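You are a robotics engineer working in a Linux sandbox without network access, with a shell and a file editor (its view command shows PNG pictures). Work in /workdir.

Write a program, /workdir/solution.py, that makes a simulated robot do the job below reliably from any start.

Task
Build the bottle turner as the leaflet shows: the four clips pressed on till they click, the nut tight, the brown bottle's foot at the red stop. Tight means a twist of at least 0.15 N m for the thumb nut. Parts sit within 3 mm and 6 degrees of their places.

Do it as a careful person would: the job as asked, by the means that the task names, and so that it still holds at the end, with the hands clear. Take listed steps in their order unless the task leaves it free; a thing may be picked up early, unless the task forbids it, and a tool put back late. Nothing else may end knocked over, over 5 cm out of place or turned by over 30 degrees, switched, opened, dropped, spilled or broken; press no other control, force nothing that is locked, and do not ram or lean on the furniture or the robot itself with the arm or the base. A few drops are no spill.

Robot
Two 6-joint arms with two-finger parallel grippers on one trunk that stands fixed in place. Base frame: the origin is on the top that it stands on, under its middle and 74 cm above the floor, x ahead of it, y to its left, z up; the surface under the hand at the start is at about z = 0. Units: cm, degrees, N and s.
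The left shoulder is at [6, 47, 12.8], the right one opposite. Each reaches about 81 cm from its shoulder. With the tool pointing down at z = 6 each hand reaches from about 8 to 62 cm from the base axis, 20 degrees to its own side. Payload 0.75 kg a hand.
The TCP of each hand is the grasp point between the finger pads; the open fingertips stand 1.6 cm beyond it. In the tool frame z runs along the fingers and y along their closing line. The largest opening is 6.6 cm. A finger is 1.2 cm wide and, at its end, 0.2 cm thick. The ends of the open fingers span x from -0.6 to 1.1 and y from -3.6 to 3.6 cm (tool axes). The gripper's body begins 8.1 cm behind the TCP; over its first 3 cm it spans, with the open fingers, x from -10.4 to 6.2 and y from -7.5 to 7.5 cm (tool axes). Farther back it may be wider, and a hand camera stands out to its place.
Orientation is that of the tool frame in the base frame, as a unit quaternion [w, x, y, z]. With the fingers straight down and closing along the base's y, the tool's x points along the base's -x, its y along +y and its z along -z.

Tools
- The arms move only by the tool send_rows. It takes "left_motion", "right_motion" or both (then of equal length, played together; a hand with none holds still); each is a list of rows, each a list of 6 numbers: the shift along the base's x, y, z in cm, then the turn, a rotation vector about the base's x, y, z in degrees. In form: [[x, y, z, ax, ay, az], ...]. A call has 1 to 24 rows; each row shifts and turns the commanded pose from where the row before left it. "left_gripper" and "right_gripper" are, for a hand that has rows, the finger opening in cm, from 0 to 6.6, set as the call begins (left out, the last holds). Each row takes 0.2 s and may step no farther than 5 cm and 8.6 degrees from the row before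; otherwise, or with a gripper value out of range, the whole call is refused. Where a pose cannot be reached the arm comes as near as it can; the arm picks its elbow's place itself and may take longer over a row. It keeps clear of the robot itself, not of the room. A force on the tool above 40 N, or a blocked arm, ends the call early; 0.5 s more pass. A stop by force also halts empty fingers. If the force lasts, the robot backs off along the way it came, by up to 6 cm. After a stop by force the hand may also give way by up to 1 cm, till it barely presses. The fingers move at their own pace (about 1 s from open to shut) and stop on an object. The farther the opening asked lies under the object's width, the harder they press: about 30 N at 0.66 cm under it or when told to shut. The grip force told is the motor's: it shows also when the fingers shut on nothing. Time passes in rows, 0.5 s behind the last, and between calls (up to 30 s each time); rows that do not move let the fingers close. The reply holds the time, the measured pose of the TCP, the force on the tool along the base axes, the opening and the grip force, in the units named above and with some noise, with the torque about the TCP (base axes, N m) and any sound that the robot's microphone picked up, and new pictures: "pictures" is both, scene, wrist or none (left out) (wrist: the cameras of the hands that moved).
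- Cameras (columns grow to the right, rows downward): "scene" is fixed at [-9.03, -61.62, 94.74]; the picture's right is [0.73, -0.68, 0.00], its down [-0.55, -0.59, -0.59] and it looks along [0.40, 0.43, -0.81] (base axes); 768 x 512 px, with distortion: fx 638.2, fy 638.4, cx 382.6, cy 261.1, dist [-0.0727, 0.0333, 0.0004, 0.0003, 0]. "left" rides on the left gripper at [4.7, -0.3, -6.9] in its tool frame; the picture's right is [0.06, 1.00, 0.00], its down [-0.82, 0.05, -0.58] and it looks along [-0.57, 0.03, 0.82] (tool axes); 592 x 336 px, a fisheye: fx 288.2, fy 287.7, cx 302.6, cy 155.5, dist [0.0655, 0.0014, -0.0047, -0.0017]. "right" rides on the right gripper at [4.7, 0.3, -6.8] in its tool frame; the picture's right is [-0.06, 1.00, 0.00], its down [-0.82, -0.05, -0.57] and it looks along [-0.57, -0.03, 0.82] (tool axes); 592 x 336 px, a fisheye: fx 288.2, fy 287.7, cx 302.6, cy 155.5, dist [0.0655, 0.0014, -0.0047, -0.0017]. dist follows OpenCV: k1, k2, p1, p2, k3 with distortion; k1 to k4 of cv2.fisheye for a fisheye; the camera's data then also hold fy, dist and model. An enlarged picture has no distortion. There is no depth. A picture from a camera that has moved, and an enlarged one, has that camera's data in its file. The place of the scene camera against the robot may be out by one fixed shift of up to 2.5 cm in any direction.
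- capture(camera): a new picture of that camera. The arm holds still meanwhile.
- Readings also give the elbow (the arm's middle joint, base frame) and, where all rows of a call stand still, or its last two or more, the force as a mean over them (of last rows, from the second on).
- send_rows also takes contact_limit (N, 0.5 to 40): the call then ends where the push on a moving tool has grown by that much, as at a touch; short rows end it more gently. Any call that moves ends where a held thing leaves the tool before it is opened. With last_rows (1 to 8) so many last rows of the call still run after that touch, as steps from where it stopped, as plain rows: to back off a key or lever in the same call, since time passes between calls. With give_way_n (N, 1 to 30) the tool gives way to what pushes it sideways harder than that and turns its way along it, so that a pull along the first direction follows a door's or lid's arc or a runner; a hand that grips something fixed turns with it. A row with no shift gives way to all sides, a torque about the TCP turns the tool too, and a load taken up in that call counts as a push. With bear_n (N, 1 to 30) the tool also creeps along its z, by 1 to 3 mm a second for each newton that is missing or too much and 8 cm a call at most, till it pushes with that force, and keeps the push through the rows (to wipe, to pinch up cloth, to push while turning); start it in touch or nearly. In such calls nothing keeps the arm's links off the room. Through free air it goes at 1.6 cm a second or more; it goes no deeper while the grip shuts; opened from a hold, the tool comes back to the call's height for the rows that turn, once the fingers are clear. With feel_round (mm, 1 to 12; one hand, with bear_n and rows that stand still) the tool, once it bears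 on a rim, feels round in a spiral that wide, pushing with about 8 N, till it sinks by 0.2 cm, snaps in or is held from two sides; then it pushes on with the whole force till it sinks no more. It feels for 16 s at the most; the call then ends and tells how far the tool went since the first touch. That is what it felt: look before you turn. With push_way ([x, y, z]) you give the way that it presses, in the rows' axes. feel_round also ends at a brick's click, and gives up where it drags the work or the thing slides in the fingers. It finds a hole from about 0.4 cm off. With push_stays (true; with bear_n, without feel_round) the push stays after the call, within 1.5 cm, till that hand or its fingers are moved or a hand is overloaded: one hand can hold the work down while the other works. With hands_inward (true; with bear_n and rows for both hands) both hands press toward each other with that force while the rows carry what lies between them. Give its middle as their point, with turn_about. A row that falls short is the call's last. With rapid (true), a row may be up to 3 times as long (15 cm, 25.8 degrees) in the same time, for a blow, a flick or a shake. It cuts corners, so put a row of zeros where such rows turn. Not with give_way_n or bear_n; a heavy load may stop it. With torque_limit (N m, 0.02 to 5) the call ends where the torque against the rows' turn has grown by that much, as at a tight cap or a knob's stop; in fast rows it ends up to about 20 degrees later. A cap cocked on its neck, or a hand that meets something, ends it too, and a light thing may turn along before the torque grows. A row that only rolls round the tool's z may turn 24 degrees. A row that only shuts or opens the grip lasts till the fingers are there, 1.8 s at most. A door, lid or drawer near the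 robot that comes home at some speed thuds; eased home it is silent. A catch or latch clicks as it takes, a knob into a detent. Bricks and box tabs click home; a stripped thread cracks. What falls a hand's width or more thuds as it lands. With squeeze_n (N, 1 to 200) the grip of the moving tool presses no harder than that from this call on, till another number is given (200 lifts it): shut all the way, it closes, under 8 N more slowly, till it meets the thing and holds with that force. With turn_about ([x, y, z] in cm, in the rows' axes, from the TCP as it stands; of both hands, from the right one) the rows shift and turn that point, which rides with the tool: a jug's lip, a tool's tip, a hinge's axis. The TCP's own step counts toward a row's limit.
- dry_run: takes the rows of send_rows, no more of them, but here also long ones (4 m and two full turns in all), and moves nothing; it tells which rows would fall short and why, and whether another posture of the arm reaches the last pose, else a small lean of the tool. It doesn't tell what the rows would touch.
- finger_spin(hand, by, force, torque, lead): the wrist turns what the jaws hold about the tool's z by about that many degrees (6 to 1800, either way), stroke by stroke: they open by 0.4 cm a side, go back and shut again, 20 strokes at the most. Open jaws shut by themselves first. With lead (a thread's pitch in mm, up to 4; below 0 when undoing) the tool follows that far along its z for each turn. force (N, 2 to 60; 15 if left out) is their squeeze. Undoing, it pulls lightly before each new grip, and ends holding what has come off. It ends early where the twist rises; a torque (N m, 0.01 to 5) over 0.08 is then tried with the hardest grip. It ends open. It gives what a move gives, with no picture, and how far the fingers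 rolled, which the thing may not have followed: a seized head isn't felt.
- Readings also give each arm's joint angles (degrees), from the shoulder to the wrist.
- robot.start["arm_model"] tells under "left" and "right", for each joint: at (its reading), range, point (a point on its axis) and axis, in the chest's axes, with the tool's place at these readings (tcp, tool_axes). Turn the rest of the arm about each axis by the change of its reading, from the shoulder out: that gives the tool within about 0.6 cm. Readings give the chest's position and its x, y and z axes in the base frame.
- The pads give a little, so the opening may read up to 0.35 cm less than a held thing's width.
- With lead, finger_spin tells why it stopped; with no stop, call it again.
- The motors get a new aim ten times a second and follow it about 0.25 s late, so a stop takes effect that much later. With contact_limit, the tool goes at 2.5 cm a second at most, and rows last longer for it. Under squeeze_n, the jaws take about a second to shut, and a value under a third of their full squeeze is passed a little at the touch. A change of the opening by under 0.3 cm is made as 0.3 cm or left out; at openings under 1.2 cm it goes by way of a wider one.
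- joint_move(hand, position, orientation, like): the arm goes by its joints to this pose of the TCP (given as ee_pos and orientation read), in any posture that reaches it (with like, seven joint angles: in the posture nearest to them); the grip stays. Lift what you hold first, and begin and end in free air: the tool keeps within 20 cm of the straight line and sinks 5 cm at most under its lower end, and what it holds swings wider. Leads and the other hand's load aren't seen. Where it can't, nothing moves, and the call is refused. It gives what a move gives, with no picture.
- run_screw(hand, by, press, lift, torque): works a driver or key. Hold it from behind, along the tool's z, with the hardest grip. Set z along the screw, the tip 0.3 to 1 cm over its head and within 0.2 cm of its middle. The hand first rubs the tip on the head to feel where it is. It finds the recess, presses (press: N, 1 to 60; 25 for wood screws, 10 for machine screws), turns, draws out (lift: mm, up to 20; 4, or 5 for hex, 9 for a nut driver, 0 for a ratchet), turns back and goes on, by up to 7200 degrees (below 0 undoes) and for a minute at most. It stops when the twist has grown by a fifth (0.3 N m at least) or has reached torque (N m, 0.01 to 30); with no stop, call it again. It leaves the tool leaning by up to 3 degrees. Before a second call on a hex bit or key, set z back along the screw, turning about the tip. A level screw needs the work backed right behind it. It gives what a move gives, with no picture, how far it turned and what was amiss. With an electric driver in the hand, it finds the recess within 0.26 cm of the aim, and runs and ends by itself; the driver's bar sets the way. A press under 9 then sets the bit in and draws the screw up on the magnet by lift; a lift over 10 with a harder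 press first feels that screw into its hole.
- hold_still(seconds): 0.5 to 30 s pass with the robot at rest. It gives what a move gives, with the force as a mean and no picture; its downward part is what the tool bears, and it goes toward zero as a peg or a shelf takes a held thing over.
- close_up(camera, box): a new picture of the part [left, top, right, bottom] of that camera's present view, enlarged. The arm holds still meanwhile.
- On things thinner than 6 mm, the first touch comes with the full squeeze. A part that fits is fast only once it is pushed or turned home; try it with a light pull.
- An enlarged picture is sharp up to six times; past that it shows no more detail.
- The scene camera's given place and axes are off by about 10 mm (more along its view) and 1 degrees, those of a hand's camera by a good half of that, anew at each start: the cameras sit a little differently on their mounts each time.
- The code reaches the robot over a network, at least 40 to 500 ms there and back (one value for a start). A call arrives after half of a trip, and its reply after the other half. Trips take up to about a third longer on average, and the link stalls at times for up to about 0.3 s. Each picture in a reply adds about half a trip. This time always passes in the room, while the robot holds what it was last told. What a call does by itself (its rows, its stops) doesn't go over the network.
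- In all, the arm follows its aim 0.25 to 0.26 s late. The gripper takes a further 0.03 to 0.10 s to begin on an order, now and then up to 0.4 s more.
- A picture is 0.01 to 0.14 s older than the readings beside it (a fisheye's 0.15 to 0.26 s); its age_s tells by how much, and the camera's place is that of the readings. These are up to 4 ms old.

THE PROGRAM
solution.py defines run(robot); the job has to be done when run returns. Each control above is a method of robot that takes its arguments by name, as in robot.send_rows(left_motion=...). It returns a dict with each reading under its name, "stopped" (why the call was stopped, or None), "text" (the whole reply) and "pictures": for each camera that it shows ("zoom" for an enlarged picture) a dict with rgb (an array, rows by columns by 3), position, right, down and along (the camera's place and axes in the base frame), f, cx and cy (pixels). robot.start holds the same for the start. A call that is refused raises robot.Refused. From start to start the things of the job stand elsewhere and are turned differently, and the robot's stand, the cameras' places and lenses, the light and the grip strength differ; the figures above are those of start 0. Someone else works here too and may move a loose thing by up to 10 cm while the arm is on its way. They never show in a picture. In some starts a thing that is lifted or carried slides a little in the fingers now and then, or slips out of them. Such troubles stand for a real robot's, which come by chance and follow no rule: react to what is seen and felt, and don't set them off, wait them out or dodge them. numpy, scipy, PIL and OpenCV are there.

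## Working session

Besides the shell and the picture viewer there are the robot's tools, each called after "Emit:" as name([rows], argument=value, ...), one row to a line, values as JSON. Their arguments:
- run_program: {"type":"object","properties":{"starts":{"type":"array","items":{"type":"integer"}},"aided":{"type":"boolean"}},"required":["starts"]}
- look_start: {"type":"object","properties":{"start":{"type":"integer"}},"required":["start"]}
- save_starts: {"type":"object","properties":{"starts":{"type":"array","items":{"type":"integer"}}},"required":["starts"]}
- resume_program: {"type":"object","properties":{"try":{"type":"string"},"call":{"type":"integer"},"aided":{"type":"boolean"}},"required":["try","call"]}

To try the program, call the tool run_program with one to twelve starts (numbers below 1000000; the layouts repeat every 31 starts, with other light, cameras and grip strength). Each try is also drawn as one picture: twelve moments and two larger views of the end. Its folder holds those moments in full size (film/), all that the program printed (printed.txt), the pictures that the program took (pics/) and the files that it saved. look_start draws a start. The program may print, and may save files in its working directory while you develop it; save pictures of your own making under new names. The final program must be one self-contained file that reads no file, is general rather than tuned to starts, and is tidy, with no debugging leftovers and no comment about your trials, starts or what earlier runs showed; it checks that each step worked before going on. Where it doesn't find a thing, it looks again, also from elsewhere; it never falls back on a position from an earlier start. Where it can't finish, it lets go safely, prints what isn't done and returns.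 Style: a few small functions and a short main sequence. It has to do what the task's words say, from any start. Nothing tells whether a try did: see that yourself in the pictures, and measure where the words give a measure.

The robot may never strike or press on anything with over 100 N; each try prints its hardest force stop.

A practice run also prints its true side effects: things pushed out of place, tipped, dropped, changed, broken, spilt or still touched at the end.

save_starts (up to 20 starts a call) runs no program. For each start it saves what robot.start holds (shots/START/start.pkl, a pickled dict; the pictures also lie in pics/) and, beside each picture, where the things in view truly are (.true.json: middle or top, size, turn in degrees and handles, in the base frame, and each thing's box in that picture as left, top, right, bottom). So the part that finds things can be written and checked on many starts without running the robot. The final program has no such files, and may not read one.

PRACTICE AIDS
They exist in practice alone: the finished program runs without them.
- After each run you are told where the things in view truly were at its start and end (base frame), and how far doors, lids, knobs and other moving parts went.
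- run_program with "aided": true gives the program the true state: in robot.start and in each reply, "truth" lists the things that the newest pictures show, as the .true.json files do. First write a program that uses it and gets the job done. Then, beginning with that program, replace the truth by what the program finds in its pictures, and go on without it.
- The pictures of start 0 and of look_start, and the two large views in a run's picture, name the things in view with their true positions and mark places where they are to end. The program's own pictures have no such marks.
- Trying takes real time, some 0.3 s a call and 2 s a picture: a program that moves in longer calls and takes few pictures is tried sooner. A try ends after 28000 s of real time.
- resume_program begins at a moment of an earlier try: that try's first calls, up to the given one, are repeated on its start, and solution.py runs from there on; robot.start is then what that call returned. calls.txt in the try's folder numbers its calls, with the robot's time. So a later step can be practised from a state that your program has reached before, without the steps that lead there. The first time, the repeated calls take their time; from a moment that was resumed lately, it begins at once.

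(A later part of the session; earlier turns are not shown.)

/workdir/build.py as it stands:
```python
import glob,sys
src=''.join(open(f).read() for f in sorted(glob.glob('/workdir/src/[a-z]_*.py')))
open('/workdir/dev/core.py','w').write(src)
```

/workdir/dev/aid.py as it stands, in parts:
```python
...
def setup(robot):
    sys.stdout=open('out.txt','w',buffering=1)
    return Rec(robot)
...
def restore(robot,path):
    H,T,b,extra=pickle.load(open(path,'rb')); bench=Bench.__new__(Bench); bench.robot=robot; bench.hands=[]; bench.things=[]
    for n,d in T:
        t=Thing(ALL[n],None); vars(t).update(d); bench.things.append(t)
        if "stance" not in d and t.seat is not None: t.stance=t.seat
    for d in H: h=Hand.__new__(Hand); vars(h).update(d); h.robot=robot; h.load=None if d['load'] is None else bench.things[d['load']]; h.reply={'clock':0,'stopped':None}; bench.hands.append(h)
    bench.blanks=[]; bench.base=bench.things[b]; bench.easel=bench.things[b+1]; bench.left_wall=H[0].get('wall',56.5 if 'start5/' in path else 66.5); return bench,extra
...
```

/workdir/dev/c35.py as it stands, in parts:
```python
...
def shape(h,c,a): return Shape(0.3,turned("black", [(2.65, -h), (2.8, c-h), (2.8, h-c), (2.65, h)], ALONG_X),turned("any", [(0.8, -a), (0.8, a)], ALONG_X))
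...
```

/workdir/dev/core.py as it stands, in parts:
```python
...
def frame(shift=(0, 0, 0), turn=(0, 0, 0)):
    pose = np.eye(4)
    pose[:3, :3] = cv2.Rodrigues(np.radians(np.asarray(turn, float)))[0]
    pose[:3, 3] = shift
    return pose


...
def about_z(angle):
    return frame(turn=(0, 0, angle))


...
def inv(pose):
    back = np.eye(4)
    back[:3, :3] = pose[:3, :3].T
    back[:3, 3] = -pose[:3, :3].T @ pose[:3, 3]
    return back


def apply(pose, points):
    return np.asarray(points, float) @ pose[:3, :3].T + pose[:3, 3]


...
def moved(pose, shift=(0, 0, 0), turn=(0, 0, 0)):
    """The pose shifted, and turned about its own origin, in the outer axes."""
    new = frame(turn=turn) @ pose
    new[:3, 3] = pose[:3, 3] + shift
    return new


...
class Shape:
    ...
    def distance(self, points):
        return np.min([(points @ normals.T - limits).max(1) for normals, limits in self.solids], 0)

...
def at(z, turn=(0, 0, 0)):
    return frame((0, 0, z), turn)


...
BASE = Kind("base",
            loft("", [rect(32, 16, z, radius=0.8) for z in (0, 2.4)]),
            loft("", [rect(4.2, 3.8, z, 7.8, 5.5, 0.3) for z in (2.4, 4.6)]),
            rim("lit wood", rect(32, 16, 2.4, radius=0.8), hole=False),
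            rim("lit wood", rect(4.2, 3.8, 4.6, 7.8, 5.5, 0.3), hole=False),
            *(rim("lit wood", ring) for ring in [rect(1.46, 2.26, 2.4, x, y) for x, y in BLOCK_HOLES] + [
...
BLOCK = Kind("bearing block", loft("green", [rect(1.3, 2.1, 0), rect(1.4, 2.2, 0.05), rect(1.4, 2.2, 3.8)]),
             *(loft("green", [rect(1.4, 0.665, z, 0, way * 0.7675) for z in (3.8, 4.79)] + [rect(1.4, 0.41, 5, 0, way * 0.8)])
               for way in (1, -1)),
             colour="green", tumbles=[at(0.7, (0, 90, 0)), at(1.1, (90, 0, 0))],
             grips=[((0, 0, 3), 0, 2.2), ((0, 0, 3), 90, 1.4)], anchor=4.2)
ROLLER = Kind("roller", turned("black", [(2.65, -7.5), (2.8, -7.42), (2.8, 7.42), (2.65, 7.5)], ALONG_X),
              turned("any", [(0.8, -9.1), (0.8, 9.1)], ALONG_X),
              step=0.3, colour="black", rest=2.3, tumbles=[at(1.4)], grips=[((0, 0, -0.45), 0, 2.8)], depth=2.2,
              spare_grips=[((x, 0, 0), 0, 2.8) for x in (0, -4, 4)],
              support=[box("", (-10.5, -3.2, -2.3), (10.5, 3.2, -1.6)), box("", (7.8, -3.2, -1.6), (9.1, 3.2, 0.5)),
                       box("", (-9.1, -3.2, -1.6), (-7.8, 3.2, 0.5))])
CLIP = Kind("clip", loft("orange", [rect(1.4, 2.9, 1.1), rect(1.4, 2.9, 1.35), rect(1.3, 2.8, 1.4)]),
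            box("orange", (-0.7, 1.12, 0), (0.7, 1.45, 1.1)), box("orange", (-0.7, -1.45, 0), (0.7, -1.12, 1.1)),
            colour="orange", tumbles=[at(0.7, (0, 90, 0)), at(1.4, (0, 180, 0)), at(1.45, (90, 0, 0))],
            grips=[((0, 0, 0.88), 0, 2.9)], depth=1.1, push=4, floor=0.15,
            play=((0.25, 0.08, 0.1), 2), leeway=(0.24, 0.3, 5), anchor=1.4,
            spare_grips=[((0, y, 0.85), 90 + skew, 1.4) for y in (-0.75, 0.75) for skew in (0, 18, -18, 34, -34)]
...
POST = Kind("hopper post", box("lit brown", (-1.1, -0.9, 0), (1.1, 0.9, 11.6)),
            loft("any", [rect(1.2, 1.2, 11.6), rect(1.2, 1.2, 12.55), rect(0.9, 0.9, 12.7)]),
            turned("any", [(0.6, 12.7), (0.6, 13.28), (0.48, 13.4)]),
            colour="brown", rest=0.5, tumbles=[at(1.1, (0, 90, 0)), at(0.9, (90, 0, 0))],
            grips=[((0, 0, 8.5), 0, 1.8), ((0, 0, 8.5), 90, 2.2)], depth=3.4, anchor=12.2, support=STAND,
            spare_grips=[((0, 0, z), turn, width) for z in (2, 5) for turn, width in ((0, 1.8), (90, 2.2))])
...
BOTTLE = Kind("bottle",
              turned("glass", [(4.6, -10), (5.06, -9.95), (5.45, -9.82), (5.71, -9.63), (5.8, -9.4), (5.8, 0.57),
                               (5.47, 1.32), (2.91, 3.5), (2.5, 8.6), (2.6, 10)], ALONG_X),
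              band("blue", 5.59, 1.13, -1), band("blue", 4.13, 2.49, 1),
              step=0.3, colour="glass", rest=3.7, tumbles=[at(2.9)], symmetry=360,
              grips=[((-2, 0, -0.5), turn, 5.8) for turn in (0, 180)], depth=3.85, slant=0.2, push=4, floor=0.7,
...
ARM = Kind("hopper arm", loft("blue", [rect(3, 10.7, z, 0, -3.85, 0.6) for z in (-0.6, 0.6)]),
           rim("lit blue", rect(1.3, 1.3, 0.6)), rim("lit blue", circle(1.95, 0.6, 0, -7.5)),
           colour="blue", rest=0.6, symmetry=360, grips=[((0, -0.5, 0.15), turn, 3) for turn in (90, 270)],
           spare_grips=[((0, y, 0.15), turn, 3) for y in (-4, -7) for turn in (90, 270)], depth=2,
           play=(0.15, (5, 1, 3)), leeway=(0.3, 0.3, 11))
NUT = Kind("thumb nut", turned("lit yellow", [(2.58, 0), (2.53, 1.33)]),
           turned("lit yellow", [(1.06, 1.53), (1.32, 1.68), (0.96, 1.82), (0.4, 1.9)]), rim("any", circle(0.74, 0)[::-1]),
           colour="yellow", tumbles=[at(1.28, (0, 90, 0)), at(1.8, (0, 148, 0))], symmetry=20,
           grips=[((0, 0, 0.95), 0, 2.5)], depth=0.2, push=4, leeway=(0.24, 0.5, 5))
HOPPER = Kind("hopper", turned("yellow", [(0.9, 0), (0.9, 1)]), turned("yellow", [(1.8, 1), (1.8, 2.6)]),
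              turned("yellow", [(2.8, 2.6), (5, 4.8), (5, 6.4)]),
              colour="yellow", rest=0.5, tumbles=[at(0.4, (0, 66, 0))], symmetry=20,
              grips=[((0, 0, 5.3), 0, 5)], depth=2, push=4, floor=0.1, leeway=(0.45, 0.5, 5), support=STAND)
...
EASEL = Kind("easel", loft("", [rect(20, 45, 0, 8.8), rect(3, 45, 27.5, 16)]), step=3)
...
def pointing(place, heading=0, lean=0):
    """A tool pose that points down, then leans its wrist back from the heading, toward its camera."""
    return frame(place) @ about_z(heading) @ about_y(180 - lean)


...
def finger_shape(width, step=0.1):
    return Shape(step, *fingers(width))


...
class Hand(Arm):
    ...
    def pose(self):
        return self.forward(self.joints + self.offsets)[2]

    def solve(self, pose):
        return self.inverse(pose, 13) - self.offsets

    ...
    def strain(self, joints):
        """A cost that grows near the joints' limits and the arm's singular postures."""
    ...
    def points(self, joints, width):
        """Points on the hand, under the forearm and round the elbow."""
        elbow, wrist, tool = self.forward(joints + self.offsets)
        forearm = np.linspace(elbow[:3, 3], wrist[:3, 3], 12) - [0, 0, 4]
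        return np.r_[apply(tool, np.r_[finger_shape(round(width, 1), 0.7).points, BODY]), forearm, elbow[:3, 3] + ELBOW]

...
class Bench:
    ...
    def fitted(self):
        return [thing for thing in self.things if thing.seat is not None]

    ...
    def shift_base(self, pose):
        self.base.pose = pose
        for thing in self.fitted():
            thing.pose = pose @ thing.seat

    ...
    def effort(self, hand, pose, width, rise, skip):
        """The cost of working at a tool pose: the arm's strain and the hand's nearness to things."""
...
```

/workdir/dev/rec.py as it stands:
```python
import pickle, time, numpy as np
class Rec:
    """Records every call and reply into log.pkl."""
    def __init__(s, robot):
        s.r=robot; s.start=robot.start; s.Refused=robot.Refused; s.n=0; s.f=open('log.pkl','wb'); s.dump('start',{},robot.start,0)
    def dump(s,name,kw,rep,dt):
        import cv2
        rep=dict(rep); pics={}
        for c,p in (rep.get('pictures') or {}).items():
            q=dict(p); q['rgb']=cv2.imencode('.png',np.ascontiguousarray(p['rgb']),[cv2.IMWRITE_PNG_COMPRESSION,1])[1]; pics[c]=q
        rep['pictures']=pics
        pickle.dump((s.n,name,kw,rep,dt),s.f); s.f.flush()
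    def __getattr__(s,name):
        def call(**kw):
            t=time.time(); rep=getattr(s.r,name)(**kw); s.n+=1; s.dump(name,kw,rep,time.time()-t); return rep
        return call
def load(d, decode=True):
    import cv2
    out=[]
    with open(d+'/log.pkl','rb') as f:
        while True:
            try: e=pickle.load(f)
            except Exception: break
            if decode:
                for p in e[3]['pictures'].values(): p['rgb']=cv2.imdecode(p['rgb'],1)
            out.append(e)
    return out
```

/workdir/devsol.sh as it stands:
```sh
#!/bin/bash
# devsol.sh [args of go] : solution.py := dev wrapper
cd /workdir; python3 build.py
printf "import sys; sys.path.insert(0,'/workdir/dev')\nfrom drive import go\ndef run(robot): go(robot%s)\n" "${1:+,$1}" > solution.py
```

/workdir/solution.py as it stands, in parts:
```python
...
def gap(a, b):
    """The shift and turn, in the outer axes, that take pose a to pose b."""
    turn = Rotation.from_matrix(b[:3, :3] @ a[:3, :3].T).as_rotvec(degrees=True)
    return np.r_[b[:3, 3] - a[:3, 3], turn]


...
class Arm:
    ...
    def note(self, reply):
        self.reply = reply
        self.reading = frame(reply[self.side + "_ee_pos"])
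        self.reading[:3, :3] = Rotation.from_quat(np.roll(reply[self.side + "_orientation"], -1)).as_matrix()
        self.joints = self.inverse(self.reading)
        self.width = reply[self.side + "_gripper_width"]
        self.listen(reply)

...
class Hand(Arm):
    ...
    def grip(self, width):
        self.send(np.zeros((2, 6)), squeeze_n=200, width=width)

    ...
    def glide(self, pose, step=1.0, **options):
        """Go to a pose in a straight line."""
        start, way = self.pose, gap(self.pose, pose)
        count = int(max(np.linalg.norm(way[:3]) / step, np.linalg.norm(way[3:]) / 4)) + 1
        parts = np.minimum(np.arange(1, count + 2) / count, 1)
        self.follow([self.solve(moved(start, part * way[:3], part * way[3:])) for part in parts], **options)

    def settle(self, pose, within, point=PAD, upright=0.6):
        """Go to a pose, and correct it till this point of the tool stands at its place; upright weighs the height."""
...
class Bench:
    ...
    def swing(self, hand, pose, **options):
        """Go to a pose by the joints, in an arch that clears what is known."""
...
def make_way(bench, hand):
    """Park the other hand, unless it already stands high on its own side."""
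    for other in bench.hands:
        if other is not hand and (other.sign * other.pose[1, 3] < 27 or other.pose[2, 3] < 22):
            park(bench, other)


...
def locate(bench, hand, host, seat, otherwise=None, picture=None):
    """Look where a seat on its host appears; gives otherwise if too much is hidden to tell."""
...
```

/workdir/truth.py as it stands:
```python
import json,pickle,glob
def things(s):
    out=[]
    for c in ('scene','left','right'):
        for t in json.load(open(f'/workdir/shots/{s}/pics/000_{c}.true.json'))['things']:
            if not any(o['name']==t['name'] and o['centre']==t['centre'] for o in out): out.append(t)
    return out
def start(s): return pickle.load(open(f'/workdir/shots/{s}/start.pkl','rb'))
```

```bash
cd /workdir/dev && cat > c37.py <<'E'
from aid import *
from truth import things
from multiprocessing import Pool
run='../runs/070_start343'
n=[l.split()[2] for l in open(run+'/out.txt') if 'SAVED' in l and l.split()[3]=='20'][0]
TIP=np.array([.28,0,1.55])
def job(s):
    bench,_=restore(None,run+'/state_%s.pkl'%n)
    for h in bench.hands: h.offsets=np.zeros(6)
    b=[t for t in things(s) if t['name']=='turner base'][0]; bench.shift_base(frame([*b['centre'][:2],0],[0,0,b['yaw']]))
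    for t in bench.things: t.home=None
    bench.easel.pose=frame((50,b['centre'][1],0)); out='%2d'%s
    for clip in sorted([t for t in bench.fitted() if t.kind is CLIP and t.seat[0,3]>0],key=lambda t:-t.seat[1,3]):
        way=np.sign(clip.seat[1,3]+2); R=[]
        for hand,heading,lean in product(bench.hands,range(0,360,20),range(-48,49,12)):
            P=bench.base.pose@pointing(clip.seat[:3,3]+[0,way*1.4,.7],heading,lean)@frame(-TIP)
            out_=moved(P,bench.base.pose[:3,1]*way*1.0)
            e=bench.effort(hand,out_,0,1,clip)
            if e<np.inf:
                pts=hand.points(hand.solve(P),0); g={t.kind.name[:6]:t.kind.shape.distance(apply(inv(t.pose),pts)).min() for t in bench.things if t.kind in(BOTTLE,ARM,HOPPER,POST,NUT)}
                R.append((e+sum(np.clip(1-np.array(list(g.values()))/1.2,0,2)**2)*3,hand.side[0],heading,lean,min(g.items(),key=lambda x:x[1])))
        R.sort(); out+=' | '+('A' if way>0 else 'B')+' %d '%len(R)+' '.join('%.1f %s h%d l%d %s %.1f;'%(*r[:4],*r[4]) for r in R[:2])
    return out
if __name__=='__main__':
    for r in Pool(4).map(job,range(31),1): print(r)
E
time python3 c37.py
```

```text
 0 | A 1 8.7 r h180 l-12 bottle -0.4; | B 53 0.2 r h240 l-36 bottle 1.2; 0.2 l h60 l36 bottle 1.1;
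 1 | A 14 1.6 l h300 l48 thumb  0.5; 1.6 l h120 l-36 thumb  0.6; | B 39 0.2 r h300 l-48 thumb  2.0; 0.3 l h280 l-36 bottle 1.9;
 2 | A 8 2.0 l h140 l-36 thumb  0.6; 2.6 l h320 l36 bottle 0.6; | B 30 0.2 l h260 l-48 bottle 1.9; 0.2 l h80 l36 bottle 1.4;
 3 | A 8 2.0 l h140 l-36 thumb  0.6; 2.5 l h320 l48 bottle 0.5; | B 34 0.2 r h320 l-48 thumb  1.4; 0.2 r h260 l-36 bottle 1.6;
 4 | A 14 1.9 l h300 l48 thumb  0.5; 1.9 l h140 l-36 thumb  0.6; | B 47 0.2 r h280 l-48 bottle 2.0; 0.2 l h280 l-48 bottle 2.0;
 5 | A 1 8.9 r h180 l-12 bottle -0.4; | B 59 0.1 r h240 l-48 bottle 1.2; 0.2 r h240 l-36 bottle 1.2;
 6 | A 3 3.3 l h320 l48 bottle 0.5; 3.4 l h340 l36 bottle 0.2; | B 49 0.2 r h240 l-36 bottle 1.2; 0.2 r h280 l-48 bottle 2.0;
 7 | A 7 2.4 l h140 l-48 bottle 0.4; 2.7 l h320 l48 bottle 0.5; | B 50 0.2 r h260 l-48 bottle 1.9; 0.2 r h280 l-48 bottle 2.0;
 8 | A 15 1.5 l h300 l48 thumb  0.5; 1.6 l h120 l-36 thumb  0.6; | B 42 0.2 r h280 l-48 bottle 2.0; 0.3 r h100 l36 bottle 1.8;
 9 | A 17 1.6 l h300 l48 thumb  0.5; 1.6 l h120 l-36 thumb  0.6; | B 37 0.2 l h240 l-48 bottle 1.2; 0.2 r h240 l-36 bottle 1.2;
10 | A 13 1.9 l h140 l-36 thumb  0.6; 2.4 l h120 l-36 thumb  0.6; | B 33 0.2 l h240 l-48 bottle 1.2; 0.2 l h260 l-48 bottle 1.9;
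11 | A 6 3.9 l h340 l36 bottle 0.2; 5.1 r h160 l-24 bottle 0.2; | B 44 0.1 r h260 l-48 bottle 1.9; 0.2 r h280 l-48 bottle 2.0;
12 | A 14 1.6 l h300 l48 thumb  0.5; 1.9 l h140 l-36 thumb  0.6; | B 37 0.2 l h240 l-48 bottle 1.2; 0.2 r h300 l-48 thumb  2.0;
13 | A 8 1.9 l h140 l-36 thumb  0.6; 2.5 l h320 l36 bottle 0.6; | B 31 0.2 l h280 l-48 bottle 2.0; 0.2 l h260 l-48 bottle 1.9;
14 | A 3 3.5 l h340 l36 bottle 0.2; 3.8 l h160 l-24 bottle 0.2; | B 38 0.2 l h280 l-48 bottle 2.0; 0.2 l h80 l36 bottle 1.4;
15 | A 2 3.9 l h340 l36 bottle 0.2; 8.5 r h180 l-12 bottle -0.4; | B 50 0.2 r h260 l-48 bottle 1.9; 0.2 r h280 l-48 bottle 2.0;
16 | A 8 1.9 l h140 l-36 thumb  0.6; 2.4 l h320 l48 bottle 0.5; | B 48 0.1 r h240 l-48 bottle 1.2; 0.2 r h240 l-36 bottle 1.2;
17 | A 12 1.9 l h140 l-36 thumb  0.6; 2.3 l h300 l48 thumb  0.5; | B 48 0.2 l h240 l-48 bottle 1.2; 0.2 l h300 l-48 thumb  2.0;
18 | A 19 1.0 l h120 l-48 thumb  0.7; 1.5 l h300 l48 thumb  0.5; | B 38 0.2 l h280 l-36 bottle 1.9; 0.3 r h100 l36 bottle 1.8;
19 | A 14 1.6 l h300 l48 thumb  0.5; 1.6 l h120 l-36 thumb  0.6; | B 41 0.2 r h300 l-48 thumb  2.0; 0.3 r h120 l48 bottle 2.0;
20 | A 7 2.6 l h320 l48 bottle 0.5; 2.8 l h320 l36 bottle 0.6; | B 50 0.2 l h300 l-48 thumb  2.0; 0.2 l h240 l-48 bottle 1.2;
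21 | A 6 2.5 l h320 l48 bottle 0.5; 2.9 l h140 l-36 thumb  0.6; | B 52 0.2 r h260 l-48 bottle 1.9; 0.2 r h240 l-36 bottle 1.2;
22 | A 12 1.7 l h300 l48 thumb  0.5; 1.9 l h140 l-36 thumb  0.6; | B 48 0.2 l h240 l-48 bottle 1.2; 0.2 l h260 l-48 bottle 1.9;
23 | A 13 1.9 l h140 l-36 thumb  0.6; 2.0 l h140 l-48 bottle 0.4; | B 27 0.2 l h240 l-48 bottle 1.2; 0.2 l h60 l36 bottle 1.1;
24 | A 6 2.3 l h140 l-36 thumb  0.6; 2.3 l h140 l-48 bottle 0.4; | B 52 0.2 r h260 l-48 bottle 1.9; 0.2 r h280 l-48 bottle 2.0;
25 | A 14 1.5 l h300 l48 thumb  0.5; 1.9 l h140 l-36 thumb  0.6; | B 56 0.2 l h260 l-48 bottle 1.9; 0.2 r h260 l-48 bottle 1.9;
26 | A 3 3.5 l h340 l36 bottle 0.2; 3.8 l h160 l-24 bottle 0.2; | B 40 0.2 l h260 l-48 bottle 1.9; 0.2 l h80 l36 bottle 1.4;
27 | A 6 3.2 l h320 l48 bottle 0.5; 3.5 l h340 l36 bottle 0.2; | B 47 0.2 r h300 l-48 thumb  2.0; 0.2 l h240 l-48 bottle 1.2;
28 | A 5 2.8 l h320 l48 bottle 0.5; 3.4 l h340 l36 bottle 0.2; | B 54 0.1 r h240 l-48 bottle 1.2; 0.2 r h240 l-36 bottle 1.2;
29 | A 8 2.1 l h140 l-36 thumb  0.6; 2.7 l h320 l36 bottle 0.6; | B 33 0.2 l h260 l-48 bottle 1.9; 0.2 r h320 l-48 thumb  1.4;
30 | A 3 3.5 l h340 l36 bottle 0.2; 4.1 l h160 l-24 bottle 0.2; | B 56 0.2 r h260 l-48 bottle 1.9; 0.2 l h260 l-48 bottle 1.9;
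real	0m20.080s
user	0m38.666s
sys	0m0.153s
```

```bash
cd /workdir/dev && cat > c38.py <<'E'
from aid import *
from truth import things
from multiprocessing import Pool
run='../runs/070_start343'
n=[l.split()[2] for l in open(run+'/out.txt') if 'SAVED' in l and l.split()[3]=='20'][0]
TIP=np.array([.28,0,1.55]); FP=finger_shape(0,.3).points
def job(s):
    bench,_=restore(None,run+'/state_%s.pkl'%n)
    for h in bench.hands: h.offsets=np.zeros(6)
    b=[t for t in things(s) if t['name']=='turner base'][0]; bench.shift_base(frame([*b['centre'][:2],0],[0,0,b['yaw']]))
    for t in bench.things: t.home=None
    bench.easel.pose=frame((50,b['centre'][1],0)); out='%2d'%s; B=bench.base.pose
    for name,x,z,kind in(('clip',3.4,6.1,CLIP),('blk',3.4,4.6,BLOCK),('r1',1,5,ROLLER),('r-3',-3,5,ROLLER)):
        tgt=min([t for t in bench.fitted() if t.kind is kind],key=lambda t:np.linalg.norm(t.seat[:2,3]-[x,.6])); R=[]
        for heading,lean,roll in product(range(0,360,20),range(0,49,12),range(0,360,45)):
            if lean==0 and roll: continue
            P=pointing((x,2.9,z),heading,lean)@about_z(roll)@frame(-TIP); pts=apply(P,FP)
            for k in range(40):
                if min(t.kind.shape.distance(apply(inv(t.seat),pts-[0,.05*k,0])).min() for t in bench.fitted() if t.kind in(CLIP,BLOCK,ROLLER) and t.seat[1,3]>0 and t.seat[0,3]>-6)<0: break
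            if k<2: continue
            P=B@moved(P,(0,-.05*k-.2,0))
            for hand in bench.hands:
                e=sum(hand.strain(hand.solve(q)) for q in(P,P@at(-4)))
                if e<4:
                    pts=hand.points(hand.solve(P),0); g={t.kind.name[:6]:t.kind.shape.distance(apply(inv(t.pose),pts)).min() for t in bench.things if t.kind in(BOTTLE,ARM,HOPPER,POST,NUT,BASE,EASEL)}
                    R.append((e+sum(np.clip(1-np.array(list(g.values()))/1.2,0,2)**2)*3,hand.side[0],heading,lean,roll,min(g.items(),key=lambda x:x[1])))
        R.sort(); out+=' | '+name+' '+' '.join('%.1f %s h%d l%d r%d %s %.1f;'%(*r[:5],*r[5]) for r in R[:1])
    return out
if __name__=='__main__':
    for r in Pool(4).map(job,[0,5,6,11,14,15,26,30,2,8,18,23],1): print(r)
E
time python3 c38.py
```

```text
 0 | clip 2.8 r h340 l12 r90 thumb  0.4; | blk 7.4 r h280 l24 r225 hopper -0.3; | r1 4.6 r h280 l12 r225 thumb  0.3; | r-3 1.8 r h240 l36 r45 hopper 0.6;
 5 | clip 2.9 r h0 l12 r270 bottle 0.3; | blk 8.7 r h300 l12 r135 hopper -0.3; | r1 4.6 l h340 l48 r315 bottle -0.2; | r-3 2.7 r h240 l24 r90 thumb  0.5;
 6 | clip 0.9 l h320 l48 r315 thumb  0.8; | blk 1.3 l h320 l48 r315 thumb  0.6; | r1 1.1 l h320 l48 r315 bottle 0.5; | r-3 1.3 l h320 l24 r270 bottle 0.4;
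11 | clip 1.0 l h340 l36 r270 bottle 0.6; | blk 2.2 r h320 l24 r180 thumb  0.5; | r1 1.2 l h320 l48 r270 bottle 0.6; | r-3 1.1 r h260 l24 r135 thumb  0.7;
14 | clip 0.8 l h340 l36 r270 bottle 0.6; | blk 3.3 l h320 l24 r180 thumb  0.5; | r1 1.8 l h320 l36 r135 bottle 0.5; | r-3 1.2 l h300 l12 r225 bottle 0.5;
15 | clip 1.1 l h340 l36 r270 bottle 0.6; | blk 7.8 r h320 l12 r225 thumb  -0.2; | r1 1.5 l h320 l48 r315 bottle 0.5; | r-3 1.3 l h320 l48 r0 bottle 0.4;
26 | clip 0.8 l h340 l36 r270 bottle 0.6; | blk 3.5 l h320 l48 r315 thumb  0.6; | r1 1.2 l h320 l36 r270 bottle 0.6; | r-3 1.3 l h320 l24 r270 bottle 0.4;
30 | clip 1.8 l h340 l36 r0 bottle 0.3; | blk 4.0 l h320 l48 r45 bottle 0.2; | r1 1.5 l h320 l48 r45 bottle 0.5; | r-3 1.4 l h320 l36 r315 bottle 0.4;
 2 | clip 0.4 l h320 l48 r270 thumb  0.8; | blk 0.7 l h320 l48 r270 thumb  0.7; | r1 0.8 l h320 l48 r270 bottle 0.6; | r-3 0.9 l h300 l36 r270 bottle 0.6;
 8 | clip 0.4 l h320 l48 r270 thumb  0.8; | blk 0.6 l h300 l48 r270 thumb  0.7; | r1 0.2 l h300 l48 r270 bottle 1.0; | r-3 0.0 l h280 l48 r270 thumb  1.2;
18 | clip 0.4 l h320 l48 r270 thumb  0.8; | blk 0.6 l h300 l48 r270 thumb  0.7; | r1 0.2 l h300 l48 r270 bottle 1.0; | r-3 0.0 l h280 l48 r270 thumb  1.2;
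23 | clip 0.4 l h320 l48 r270 thumb  0.8; | blk 0.7 l h320 l48 r270 thumb  0.7; | r1 0.2 l h300 l48 r270 bottle 1.0; | r-3 0.6 l h300 l36 r225 bottle 0.8;
real	1m12.133s
user	2m22.024s
sys	0m0.142s
```

```bash
cd /workdir && grep "SAVED" runs/070_start343/out.txt | tail -3; grep "SAVED" runs/070_start341/out.txt | tail -2;  cat > dev/x1.py <<'E'
from aid import *
TIP=np.array([.28,0,1.55]); FP=finger_shape(0,.3).points
def state(robot,tag):
    r=robot.capture(camera='scene'); T=r['truth']+robot.capture(camera='left')['truth']; b=[t for t in T if t['name']=='turner base'][0]; B=frame([*b['centre'][:2],0],[0,0,b['yaw']]); o={}
    for t in T:
        c=apply(inv(B),t['centre'])
        if t['name']=='bearing clip': o[('A' if c[1]>-2 else 'B')+('' if c[0]>0 else 'far')]='%d(%.1f)'%(t['tilt'],10*(c[1]-(.6 if c[1]>-2 else -4.6)))
        if t['name'] in('small brown bottle','sand hopper','hopper arm'): o[t['name'][-4:]]=c.round(2).tolist()
    print('##',tag,b['centre'],b['yaw'],sorted(o.items()))
def go(robot,st):
    robot=setup(robot); bench,done=restore(robot,'/workdir/runs/'+st); robot.n=int(st.split('_')[-1][:-4])
    for h in bench.hands: h.note(robot.start if 'right_ee_pos' in robot.start else robot.hold_still(seconds=.5))
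    hand=bench.hands[0]; state(robot,'before')
    clip=min([t for t in bench.fitted() if t.kind is CLIP],key=lambda t:np.linalg.norm(t.seat[:2,3]-[3.4,.6])); clip.play=((.15,.25,.05),(3,1,1))
    P=pointing((3.4,2.9,6.1),320,48)@about_z(270)@frame(-TIP); pts=apply(P,FP)
    for k in range(40):
        if clip.kind.shape.distance(apply(inv(clip.seat),pts-[0,.05*k,0])).min()<0: break
    P=moved(P,(0,-.05*k,0)); print('touch',k)
    make_way(bench,hand); bench.swing(hand,bench.base.pose@moved(P,(0,1.2,1))@at(-4),width=3)
    for over_ in (0,.25):
        goal=locate(bench,hand,clip,np.eye(4),clip.pose); print('seen',gap(clip.seat,clip.stance))
        B=goal@inv(clip.stance)
        hand.glide(B@moved(P,(0,1,0))@at(-2),width=0); hand.settle(B@moved(P,(0,.8,0)),.12); state(robot,'beside')
        hand.glide(B@moved(P,(0,-over_,0)),.2,free=False); print(gap(B@P,hand.pose),hand.reply['left_ft_force']); state(robot,'pushed')
        hand.glide(B@moved(P,(0,1,0)),.4,free=False); state(robot,'off')
        hand.glide(B@moved(P,(0,1.2,1))@at(-4),free=False); hand.grip(3)
        for k in range(3): robot.hold_still(seconds=20); state(robot,'wait')
E
printf "import sys; sys.path.insert(0,'/workdir/dev')\nfrom x1 import go\ndef run(robot): go(robot,'070_start343/state_%s.pkl')\n" $(grep "SAVED" runs/070_start343/out.txt | awk '$4==20{print $3}') > solution.py; cat solution.py
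```

```text
== SAVED 835 19 mount 1020.0 1397.3
== SAVED 872 20 withdraw 1020.0 1449.2
== SAVED 874 21 withdraw 1452.9 1449.2
== SAVED 897 20 withdraw 1040.2 1536.3
== SAVED 899 21 withdraw 1540.3 1536.3
import sys; sys.path.insert(0,'/workdir/dev')
from x1 import go
def run(robot): go(robot,'070_start343/state_872.pkl')
```

Emit:
resume_program(try="070_start343", call=872, aided=true)

```text
start 343: the program ran to its end; ended at 1623 s after 54 calls; force stops 0; side effects: none; picture: runs/074_start343/film.png
truly, at the start (base frame, cm): turner base middle [31.3, 4.1, 2.3], turned -107.0 degrees; bearing block middle [32.6, 48.0, 2.5], turned -78.0 degrees; bearing block middle [17.4, 33.9, 2.5], turned -71.0 degrees; bearing block middle [38.9, 36.6, 2.5], turned -85.0 degrees; bearing block middle [35.1, 29.1, 2.5], turned -96.0 degrees; roller middle [50.4, 37.0, 2.3], turned -90.0 degrees; roller middle [56.8, 37.0, 2.3], turned -90.0 degrees; small brown bottle middle [44.3, -37.5, 3.7], turned -91.0 degrees; stop peg middle [36.5, -27.1, 4.7], turned 84.0 degrees; hopper post middle [35.8, -33.8, 7.2], turned -96.0 degrees; hopper arm middle [13.2, -23.7, 0.6], turned -152.0 degrees; sand hopper middle [35.0, -41.6, 3.7], turned 84.0 degrees; catch pan middle [23.2, -20.9, 1.5], turned -105.0 degrees; bearing clip middle [31.0, 33.8, 0.7], turned -94.0 degrees; bearing clip middle [12.6, 36.2, 0.7], turned -122.0 degrees; bearing clip middle [36.2, 39.8, 0.7], turned -93.0 degrees
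truly, at the end (base frame, cm): turner base middle [31.3, 4.1, 2.3], turned -107.0 degrees; bearing block middle [25.8, 2.2, 3.7], turned -107.0 degrees; bearing block middle [30.8, 0.7, 3.7], turned -107.0 degrees; bearing block middle [30.8, 18.3, 3.7], turned -107.0 degrees; roller middle [33.4, 8.6, 5.4], turned -107.0 degrees; roller middle [28.2, 10.2, 5.4], turned 72.0 degrees; small brown bottle middle [29.3, 4.6, 8.7], turned -107.0 degrees; hopper post middle [34.1, -5.0, 7.9], turned -107.0 degrees; hopper arm middle [30.4, -3.7, 13.3], turned -108.0 degrees; sand hopper middle [26.9, -2.6, 14.5], turned 138.0 degrees; catch pan middle [26.4, -4.9, 2.7], turned -107.0 degrees; bearing clip middle [35.9, 16.7, 6.0], turned -107.0 degrees; bearing clip middle [30.9, 0.7, 6.0], turned -107.0 degrees; bearing clip middle [25.6, 2.3, 6.1], turned -106.0 degrees; bearing clip middle [30.8, 18.3, 6.0], turned -108.0 degrees; thumb nut middle [34.0, -4.9, 15.0], turned -178.0 degrees
```

```bash
cd /workdir && grep -v "^base\|^  settle" runs/074_start343/out.txt | cut -c1-260
```

```text
## before [31.3, 4.1, 2.3] -107.0 [(' arm', [7.82, 1.45, 13.4]), ('A', '4(2.3)'), ('Afar', '0(1.2)'), ('B', '0(-1.0)'), ('Bfar', '0(-0.3)'), ('pper', [7.66, -2.15, 14.5]), ('ttle', [0.08, -1.96, 8.7])]
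touch 9
host 0.86 0.69 165 0.06 [ 0.04  0.17 -0.08 -3.03 -0.36  0.93]
seen [ 0.03  0.24 -0.08  0.    0.    0.93]
## beside [31.3, 4.1, 2.3] -107.0 [(' arm', [7.82, 1.45, 13.4]), ('A', '4(2.3)'), ('Afar', '0(1.2)'), ('B', '0(-1.0)'), ('pper', [7.66, -2.15, 14.5]), ('ttle', [0.08, -1.96, 8.7])]
[ 0.13  0.12 -0.05  0.19  0.06  0.2 ] [15.4, -13.3, -1.8]
## pushed [31.3, 4.1, 2.3] -107.0 [(' arm', [7.82, 1.45, 13.3]), ('A', '1(0.1)'), ('Afar', '0(1.2)'), ('B', '2(-2.3)'), ('pper', [7.66, -2.15, 14.5]), ('ttle', [0.11, -2.06, 8.7])]
## off [31.3, 4.1, 2.3] -107.0 [(' arm', [7.72, 1.42, 13.3]), ('A', '1(0.1)'), ('Afar', '0(1.2)'), ('B', '2(-2.3)'), ('pper', [7.69, -2.25, 14.5]), ('ttle', [0.11, -2.06, 8.7])]
## wait [31.3, 4.1, 2.3] -107.0 [(' arm', [7.72, 1.42, 13.3]), ('A', '1(0.1)'), ('Afar', '0(1.2)'), ('B', '2(-2.3)'), ('pper', [7.69, -2.25, 14.5]), ('ttle', [0.11, -2.06, 8.7])]
## wait [31.3, 4.1, 2.3] -107.0 [(' arm', [7.72, 1.42, 13.3]), ('A', '1(0.1)'), ('Afar', '0(1.2)'), ('B', '2(-2.3)'), ('pper', [7.69, -2.25, 14.5]), ('ttle', [0.11, -2.06, 8.7])]
## wait [31.3, 4.1, 2.3] -107.0 [(' arm', [7.72, 1.42, 13.3]), ('A', '1(0.1)'), ('Afar', '0(1.2)'), ('B', '2(-2.3)'), ('pper', [7.69, -2.25, 14.5]), ('ttle', [0.11, -2.06, 8.7])]
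host 0.93 0.76 148 0.08 [ 0.    0.04 -0.07 -1.02 -0.24  1.02]
seen [-0.    0.06 -0.07  0.    0.    1.02]
## beside [31.3, 4.1, 2.3] -107.0 [(' arm', [7.72, 1.42, 13.3]), ('A', '1(0.1)'), ('Afar', '0(1.2)'), ('B', '2(-2.3)'), ('pper', [7.69, -2.25, 14.5]), ('ttle', [0.11, -2.06, 8.7])]
[ 0.03  0.08  0.05  0.02 -0.33  0.17] [7.5, -6.5, -3.0]
## pushed [31.3, 4.1, 2.3] -107.0 [(' arm', [7.72, 1.42, 13.3]), ('A', '0(-0.8)'), ('Afar', '0(1.2)'), ('B', '3(-3.2)'), ('pper', [7.69, -2.25, 14.5]), ('ttle', [0.11, -2.06, 8.7])]
## off [31.3, 4.1, 2.3] -107.0 [(' arm', [7.72, 1.42, 13.3]), ('A', '0(0.1)'), ('Afar', '0(1.2)'), ('B', '3(-3.2)'), ('pper', [7.69, -2.25, 14.5]), ('ttle', [0.11, -2.06, 8.7])]
## wait [31.3, 4.1, 2.3] -107.0 [(' arm', [7.72, 1.42, 13.3]), ('A', '0(0.1)'), ('Afar', '0(1.2)'), ('B', '3(-3.2)'), ('pper', [7.69, -2.25, 14.5]), ('ttle', [0.11, -2.06, 8.7])]
## wait [31.3, 4.1, 2.3] -107.0 [(' arm', [7.72, 1.42, 13.3]), ('A', '0(0.1)'), ('Afar', '0(1.2)'), ('B', '3(-3.2)'), ('pper', [7.69, -2.25, 14.5]), ('ttle', [0.11, -2.06, 8.7])]
## wait [31.3, 4.1, 2.3] -107.0 [(' arm', [7.72, 1.42, 13.3]), ('A', '0(0.1)'), ('Afar', '0(1.2)'), ('B', '3(-3.2)'), ('pper', [7.69, -2.25, 14.5]), ('ttle', [0.11, -2.06, 8.7])]
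```

```bash
cd /workdir && ./devsol.sh && cat solution.py
```

```text
import sys; sys.path.insert(0,'/workdir/dev')
from drive import go
def run(robot): go(robot)
```

Emit:
run_program(starts=[414,418,420,423], aided=true)

```text
start 414: the program ran to its end; ended at 1310 s after 849 calls; force stops 0; side effects: none; picture: runs/075_start414/film.png
truly, at the start (base frame, cm): turner base middle [32.4, -8.8, 2.3], turned -86.0 degrees; bearing block middle [18.4, 37.7, 2.5], turned -64.0 degrees; bearing block middle [29.6, 26.9, 2.5], turned -97.0 degrees; bearing block middle [30.9, 23.4, 2.5], turned -117.0 degrees; bearing block middle [41.7, 11.6, 2.5], turned -104.0 degrees; roller middle [49.7, 27.2, 2.3], turned -94.0 degrees; roller middle [56.1, 26.8, 2.3], turned -94.0 degrees; small brown bottle middle [55.2, -43.2, 3.7], turned -62.0 degrees; stop peg middle [36.7, -37.4, 4.7], turned 89.0 degrees; hopper post middle [36.6, -44.1, 7.2], turned -91.0 degrees; hopper arm middle [27.2, -33.1, 0.6], turned 171.0 degrees; sand hopper middle [36.4, -51.9, 3.7], turned 89.0 degrees; catch pan middle [18.5, -26.7, 1.5], turned -84.0 degrees; bearing clip middle [29.9, 36.3, 0.7], turned -110.0 degrees; bearing clip middle [15.3, 29.1, 0.7], turned -74.0 degrees; bearing clip middle [17.8, 25.4, 0.7], turned -105.0 degrees
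truly, at the end (base frame, cm): turner base middle [32.4, -8.8, 2.3], turned -86.0 degrees; bearing block middle [26.8, 4.3, 3.7], turned -86.0 degrees; bearing block middle [28.0, -12.5, 3.7], turned -86.0 degrees; bearing block middle [32.0, 4.7, 3.7], turned -86.0 degrees; bearing block middle [33.3, -12.1, 3.7], turned -86.0 degrees; roller middle [32.7, -3.7, 5.4], turned -86.0 degrees; roller middle [27.3, -4.0, 5.4], turned 94.0 degrees; small brown bottle middle [30.4, -8.8, 8.7], turned -85.0 degrees; stop peg middle [29.6, 2.1, 5.4], turned 102.0 degrees; hopper post middle [38.3, -16.1, 7.9], turned -86.0 degrees; hopper arm middle [34.4, -16.4, 13.3], turned -87.0 degrees; sand hopper middle [30.8, -16.6, 14.5], turned 142.0 degrees; catch pan middle [31.1, -18.8, 2.7], turned -86.0 degrees; bearing clip middle [32.0, 4.7, 6.0], turned 94.0 degrees; bearing clip middle [33.3, -12.1, 6.0], turned -86.0 degrees; bearing clip middle [27.9, -12.5, 6.0], turned 94.0 degrees

start 418: the program ran to its end; ended at 1340 s after 859 calls; force stops 0; side effects: none; picture: runs/075_start418/film.png
truly, at the start (base frame, cm): turner base middle [36.4, -6.7, 2.3], turned -82.0 degrees; bearing block middle [28.4, 40.0, 2.5], turned -93.0 degrees; bearing block middle [18.3, 17.8, 2.5], turned -101.0 degrees; bearing block middle [28.5, 28.1, 2.5], turned -97.0 degrees; bearing block middle [19.9, 6.8, 2.5], turned -64.0 degrees; roller middle [37.0, 27.5, 2.3], turned -95.0 degrees; roller middle [43.4, 26.9, 2.3], turned -95.0 degrees; small brown bottle middle [45.3, -41.4, 3.7], turned -91.0 degrees; stop peg middle [35.5, -28.6, 4.7], turned 82.0 degrees; hopper post middle [34.5, -35.2, 7.2], turned -98.0 degrees; hopper arm middle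 [25.0, -46.5, 0.6], turned 156.0 degrees; sand hopper middle [33.4, -42.9, 3.7], turned 82.0 degrees; catch pan middle [17.9, -31.8, 1.5], turned -81.0 degrees; bearing clip middle [14.4, 35.4, 0.7], turned -124.0 degrees; bearing clip middle [27.8, 35.1, 0.7], turned -67.0 degrees; bearing clip middle [19.3, 22.6, 0.7], turned -77.0 degrees
truly, at the end (base frame, cm): turner base middle [36.4, -6.7, 2.3], turned -82.0 degrees; bearing block middle [30.0, 6.0, 3.7], turned -82.0 degrees; bearing block middle [32.2, -10.7, 3.7], turned -82.0 degrees; bearing block middle [35.2, 6.7, 3.7], turned -82.0 degrees; bearing block middle [37.5, -9.9, 3.7], turned -82.0 degrees; roller middle [36.5, -1.7, 5.4], turned -82.0 degrees; roller middle [31.0, -2.5, 5.4], turned -82.0 degrees; small brown bottle middle [34.5, -6.9, 8.7], turned -82.0 degrees; stop peg middle [32.9, 3.9, 5.4], turned 159.0 degrees; hopper post middle [42.8, -13.7, 7.9], turned -82.0 degrees; hopper arm middle [38.9, -14.2, 13.3], turned -83.0 degrees; sand hopper middle [35.2, -14.6, 14.5], turned 117.0 degrees; catch pan middle [35.8, -16.8, 2.7], turned -82.0 degrees; bearing clip middle [37.7, -9.9, 6.1], turned -83.0 degrees; bearing clip middle [30.0, 6.0, 6.0], turned -82.0 degrees; bearing clip middle [35.2, 6.7, 6.0], turned -82.0 degrees

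start 420: the program ran to its end; ended at 1367 s after 891 calls; force stops 0; side effects: none; picture: runs/075_start420/film.png
truly, at the start (base frame, cm): turner base middle [33.5, 7.7, 2.3], turned -91.0 degrees; bearing block middle [32.1, 50.0, 2.5], turned -121.0 degrees; bearing block middle [32.8, 42.5, 2.5], turned -119.0 degrees; bearing block middle [30.3, 33.4, 2.5], turned -75.0 degrees; bearing block middle [28.4, 28.5, 2.5], turned -60.0 degrees; roller middle [42.2, 39.3, 2.3], turned -83.0 degrees; roller middle [48.5, 40.1, 2.3], turned -83.0 degrees; small brown bottle middle [48.2, -34.1, 3.7], turned -70.0 degrees; stop peg middle [35.6, -23.3, 4.7], turned 79.0 degrees; hopper post middle [34.3, -29.8, 7.2], turned -101.0 degrees; hopper arm middle [18.3, -32.1, 0.6], turned -175.0 degrees; sand hopper middle [32.9, -37.5, 3.7], turned 79.0 degrees; catch pan middle [13.9, -9.8, 1.5], turned -113.0 degrees; bearing clip middle [31.1, 36.9, 0.7], turned -97.0 degrees; bearing clip middle [19.0, 39.1, 0.7], turned -120.0 degrees; bearing clip middle [18.5, 27.1, 0.7], turned -89.0 degrees
truly, at the end (base frame, cm): turner base middle [33.5, 7.7, 2.3], turned -91.0 degrees; bearing block middle [29.0, 21.2, 3.7], turned -91.0 degrees; bearing block middle [34.2, 21.1, 3.7], turned -90.0 degrees; bearing block middle [28.8, 4.3, 3.7], turned -91.0 degrees; bearing block middle [34.2, 4.3, 3.8], turned -90.0 degrees; roller middle [34.3, 12.5, 5.4], turned -90.0 degrees; roller middle [28.8, 12.7, 5.4], turned -91.0 degrees; small brown bottle middle [31.5, 7.8, 8.7], turned -90.0 degrees; stop peg middle [31.6, 18.7, 5.4], turned 170.0 degrees; hopper post middle [38.8, -0.1, 7.9], turned -91.0 degrees; hopper arm middle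 [34.9, 0.0, 13.3], turned -92.0 degrees; sand hopper middle [31.3, 0.1, 14.5], turned 137.0 degrees; catch pan middle [31.5, -2.2, 2.7], turned -91.0 degrees; bearing clip middle [28.8, 4.3, 6.0], turned -90.0 degrees; bearing clip middle [34.3, 4.3, 6.1], turned 90.0 degrees; bearing clip middle [29.0, 21.2, 6.0], turned -91.0 degrees

start 423: the program ran to its end; ended at 1526 s after 861 calls; force stops 0; side effects: none; picture: runs/075_start423/film.png
truly, at the start (base frame, cm): turner base middle [36.3, 3.9, 2.3], turned -95.0 degrees; bearing block middle [28.3, 50.7, 2.5], turned -114.0 degrees; bearing block middle [19.6, 27.1, 2.5], turned -80.0 degrees; bearing block middle [28.8, 37.7, 2.5], turned -99.0 degrees; bearing block middle [29.1, 24.1, 2.5], turned -84.0 degrees; roller middle [36.4, 34.1, 2.3], turned -89.0 degrees; roller middle [42.8, 34.2, 2.3], turned -89.0 degrees; small brown bottle middle [45.7, -35.8, 3.7], turned -99.0 degrees; stop peg middle [35.0, -25.1, 4.7], turned 80.0 degrees; hopper post middle [33.8, -31.7, 7.2], turned -100.0 degrees; hopper arm middle [24.7, -38.0, 0.6], turned -164.0 degrees; sand hopper middle [32.5, -39.4, 3.7], turned 80.0 degrees; catch pan middle [13.6, -10.2, 1.5], turned -114.0 degrees; bearing clip middle [33.8, 49.5, 0.7], turned -113.0 degrees; bearing clip middle [13.3, 28.0, 0.7], turned -120.0 degrees; bearing clip middle [22.6, 35.2, 0.7], turned -56.0 degrees
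truly, at the end (base frame, cm): turner base middle [36.3, 3.9, 2.3], turned -95.0 degrees; bearing block middle [32.7, 17.6, 3.7], turned -95.0 degrees; bearing block middle [36.7, 0.4, 3.8], turned -94.0 degrees; bearing block middle [38.0, 17.2, 3.7], turned -94.0 degrees; bearing block middle [31.3, 0.8, 3.8], turned -95.0 degrees; roller middle [37.4, 8.8, 5.4], turned -94.0 degrees; roller middle [31.8, 9.2, 5.4], turned -95.0 degrees; small brown bottle middle [34.3, 4.0, 8.6], turned -94.0 degrees; stop peg middle [35.2, 15.0, 5.4], turned 144.0 degrees; hopper post middle [41.0, -4.3, 7.9], turned -95.0 degrees; hopper arm middle [37.1, -4.0, 13.3], turned -95.0 degrees; sand hopper middle [33.5, -3.7, 14.5], turned 125.0 degrees; catch pan middle [33.5, -5.9, 2.7], turned -94.0 degrees; bearing clip middle [38.0, 17.2, 6.0], turned 85.0 degrees; bearing clip middle [36.9, 0.4, 6.1], turned -94.0 degrees; bearing clip middle [31.2, 0.9, 6.1], turned -94.0 degrees
```

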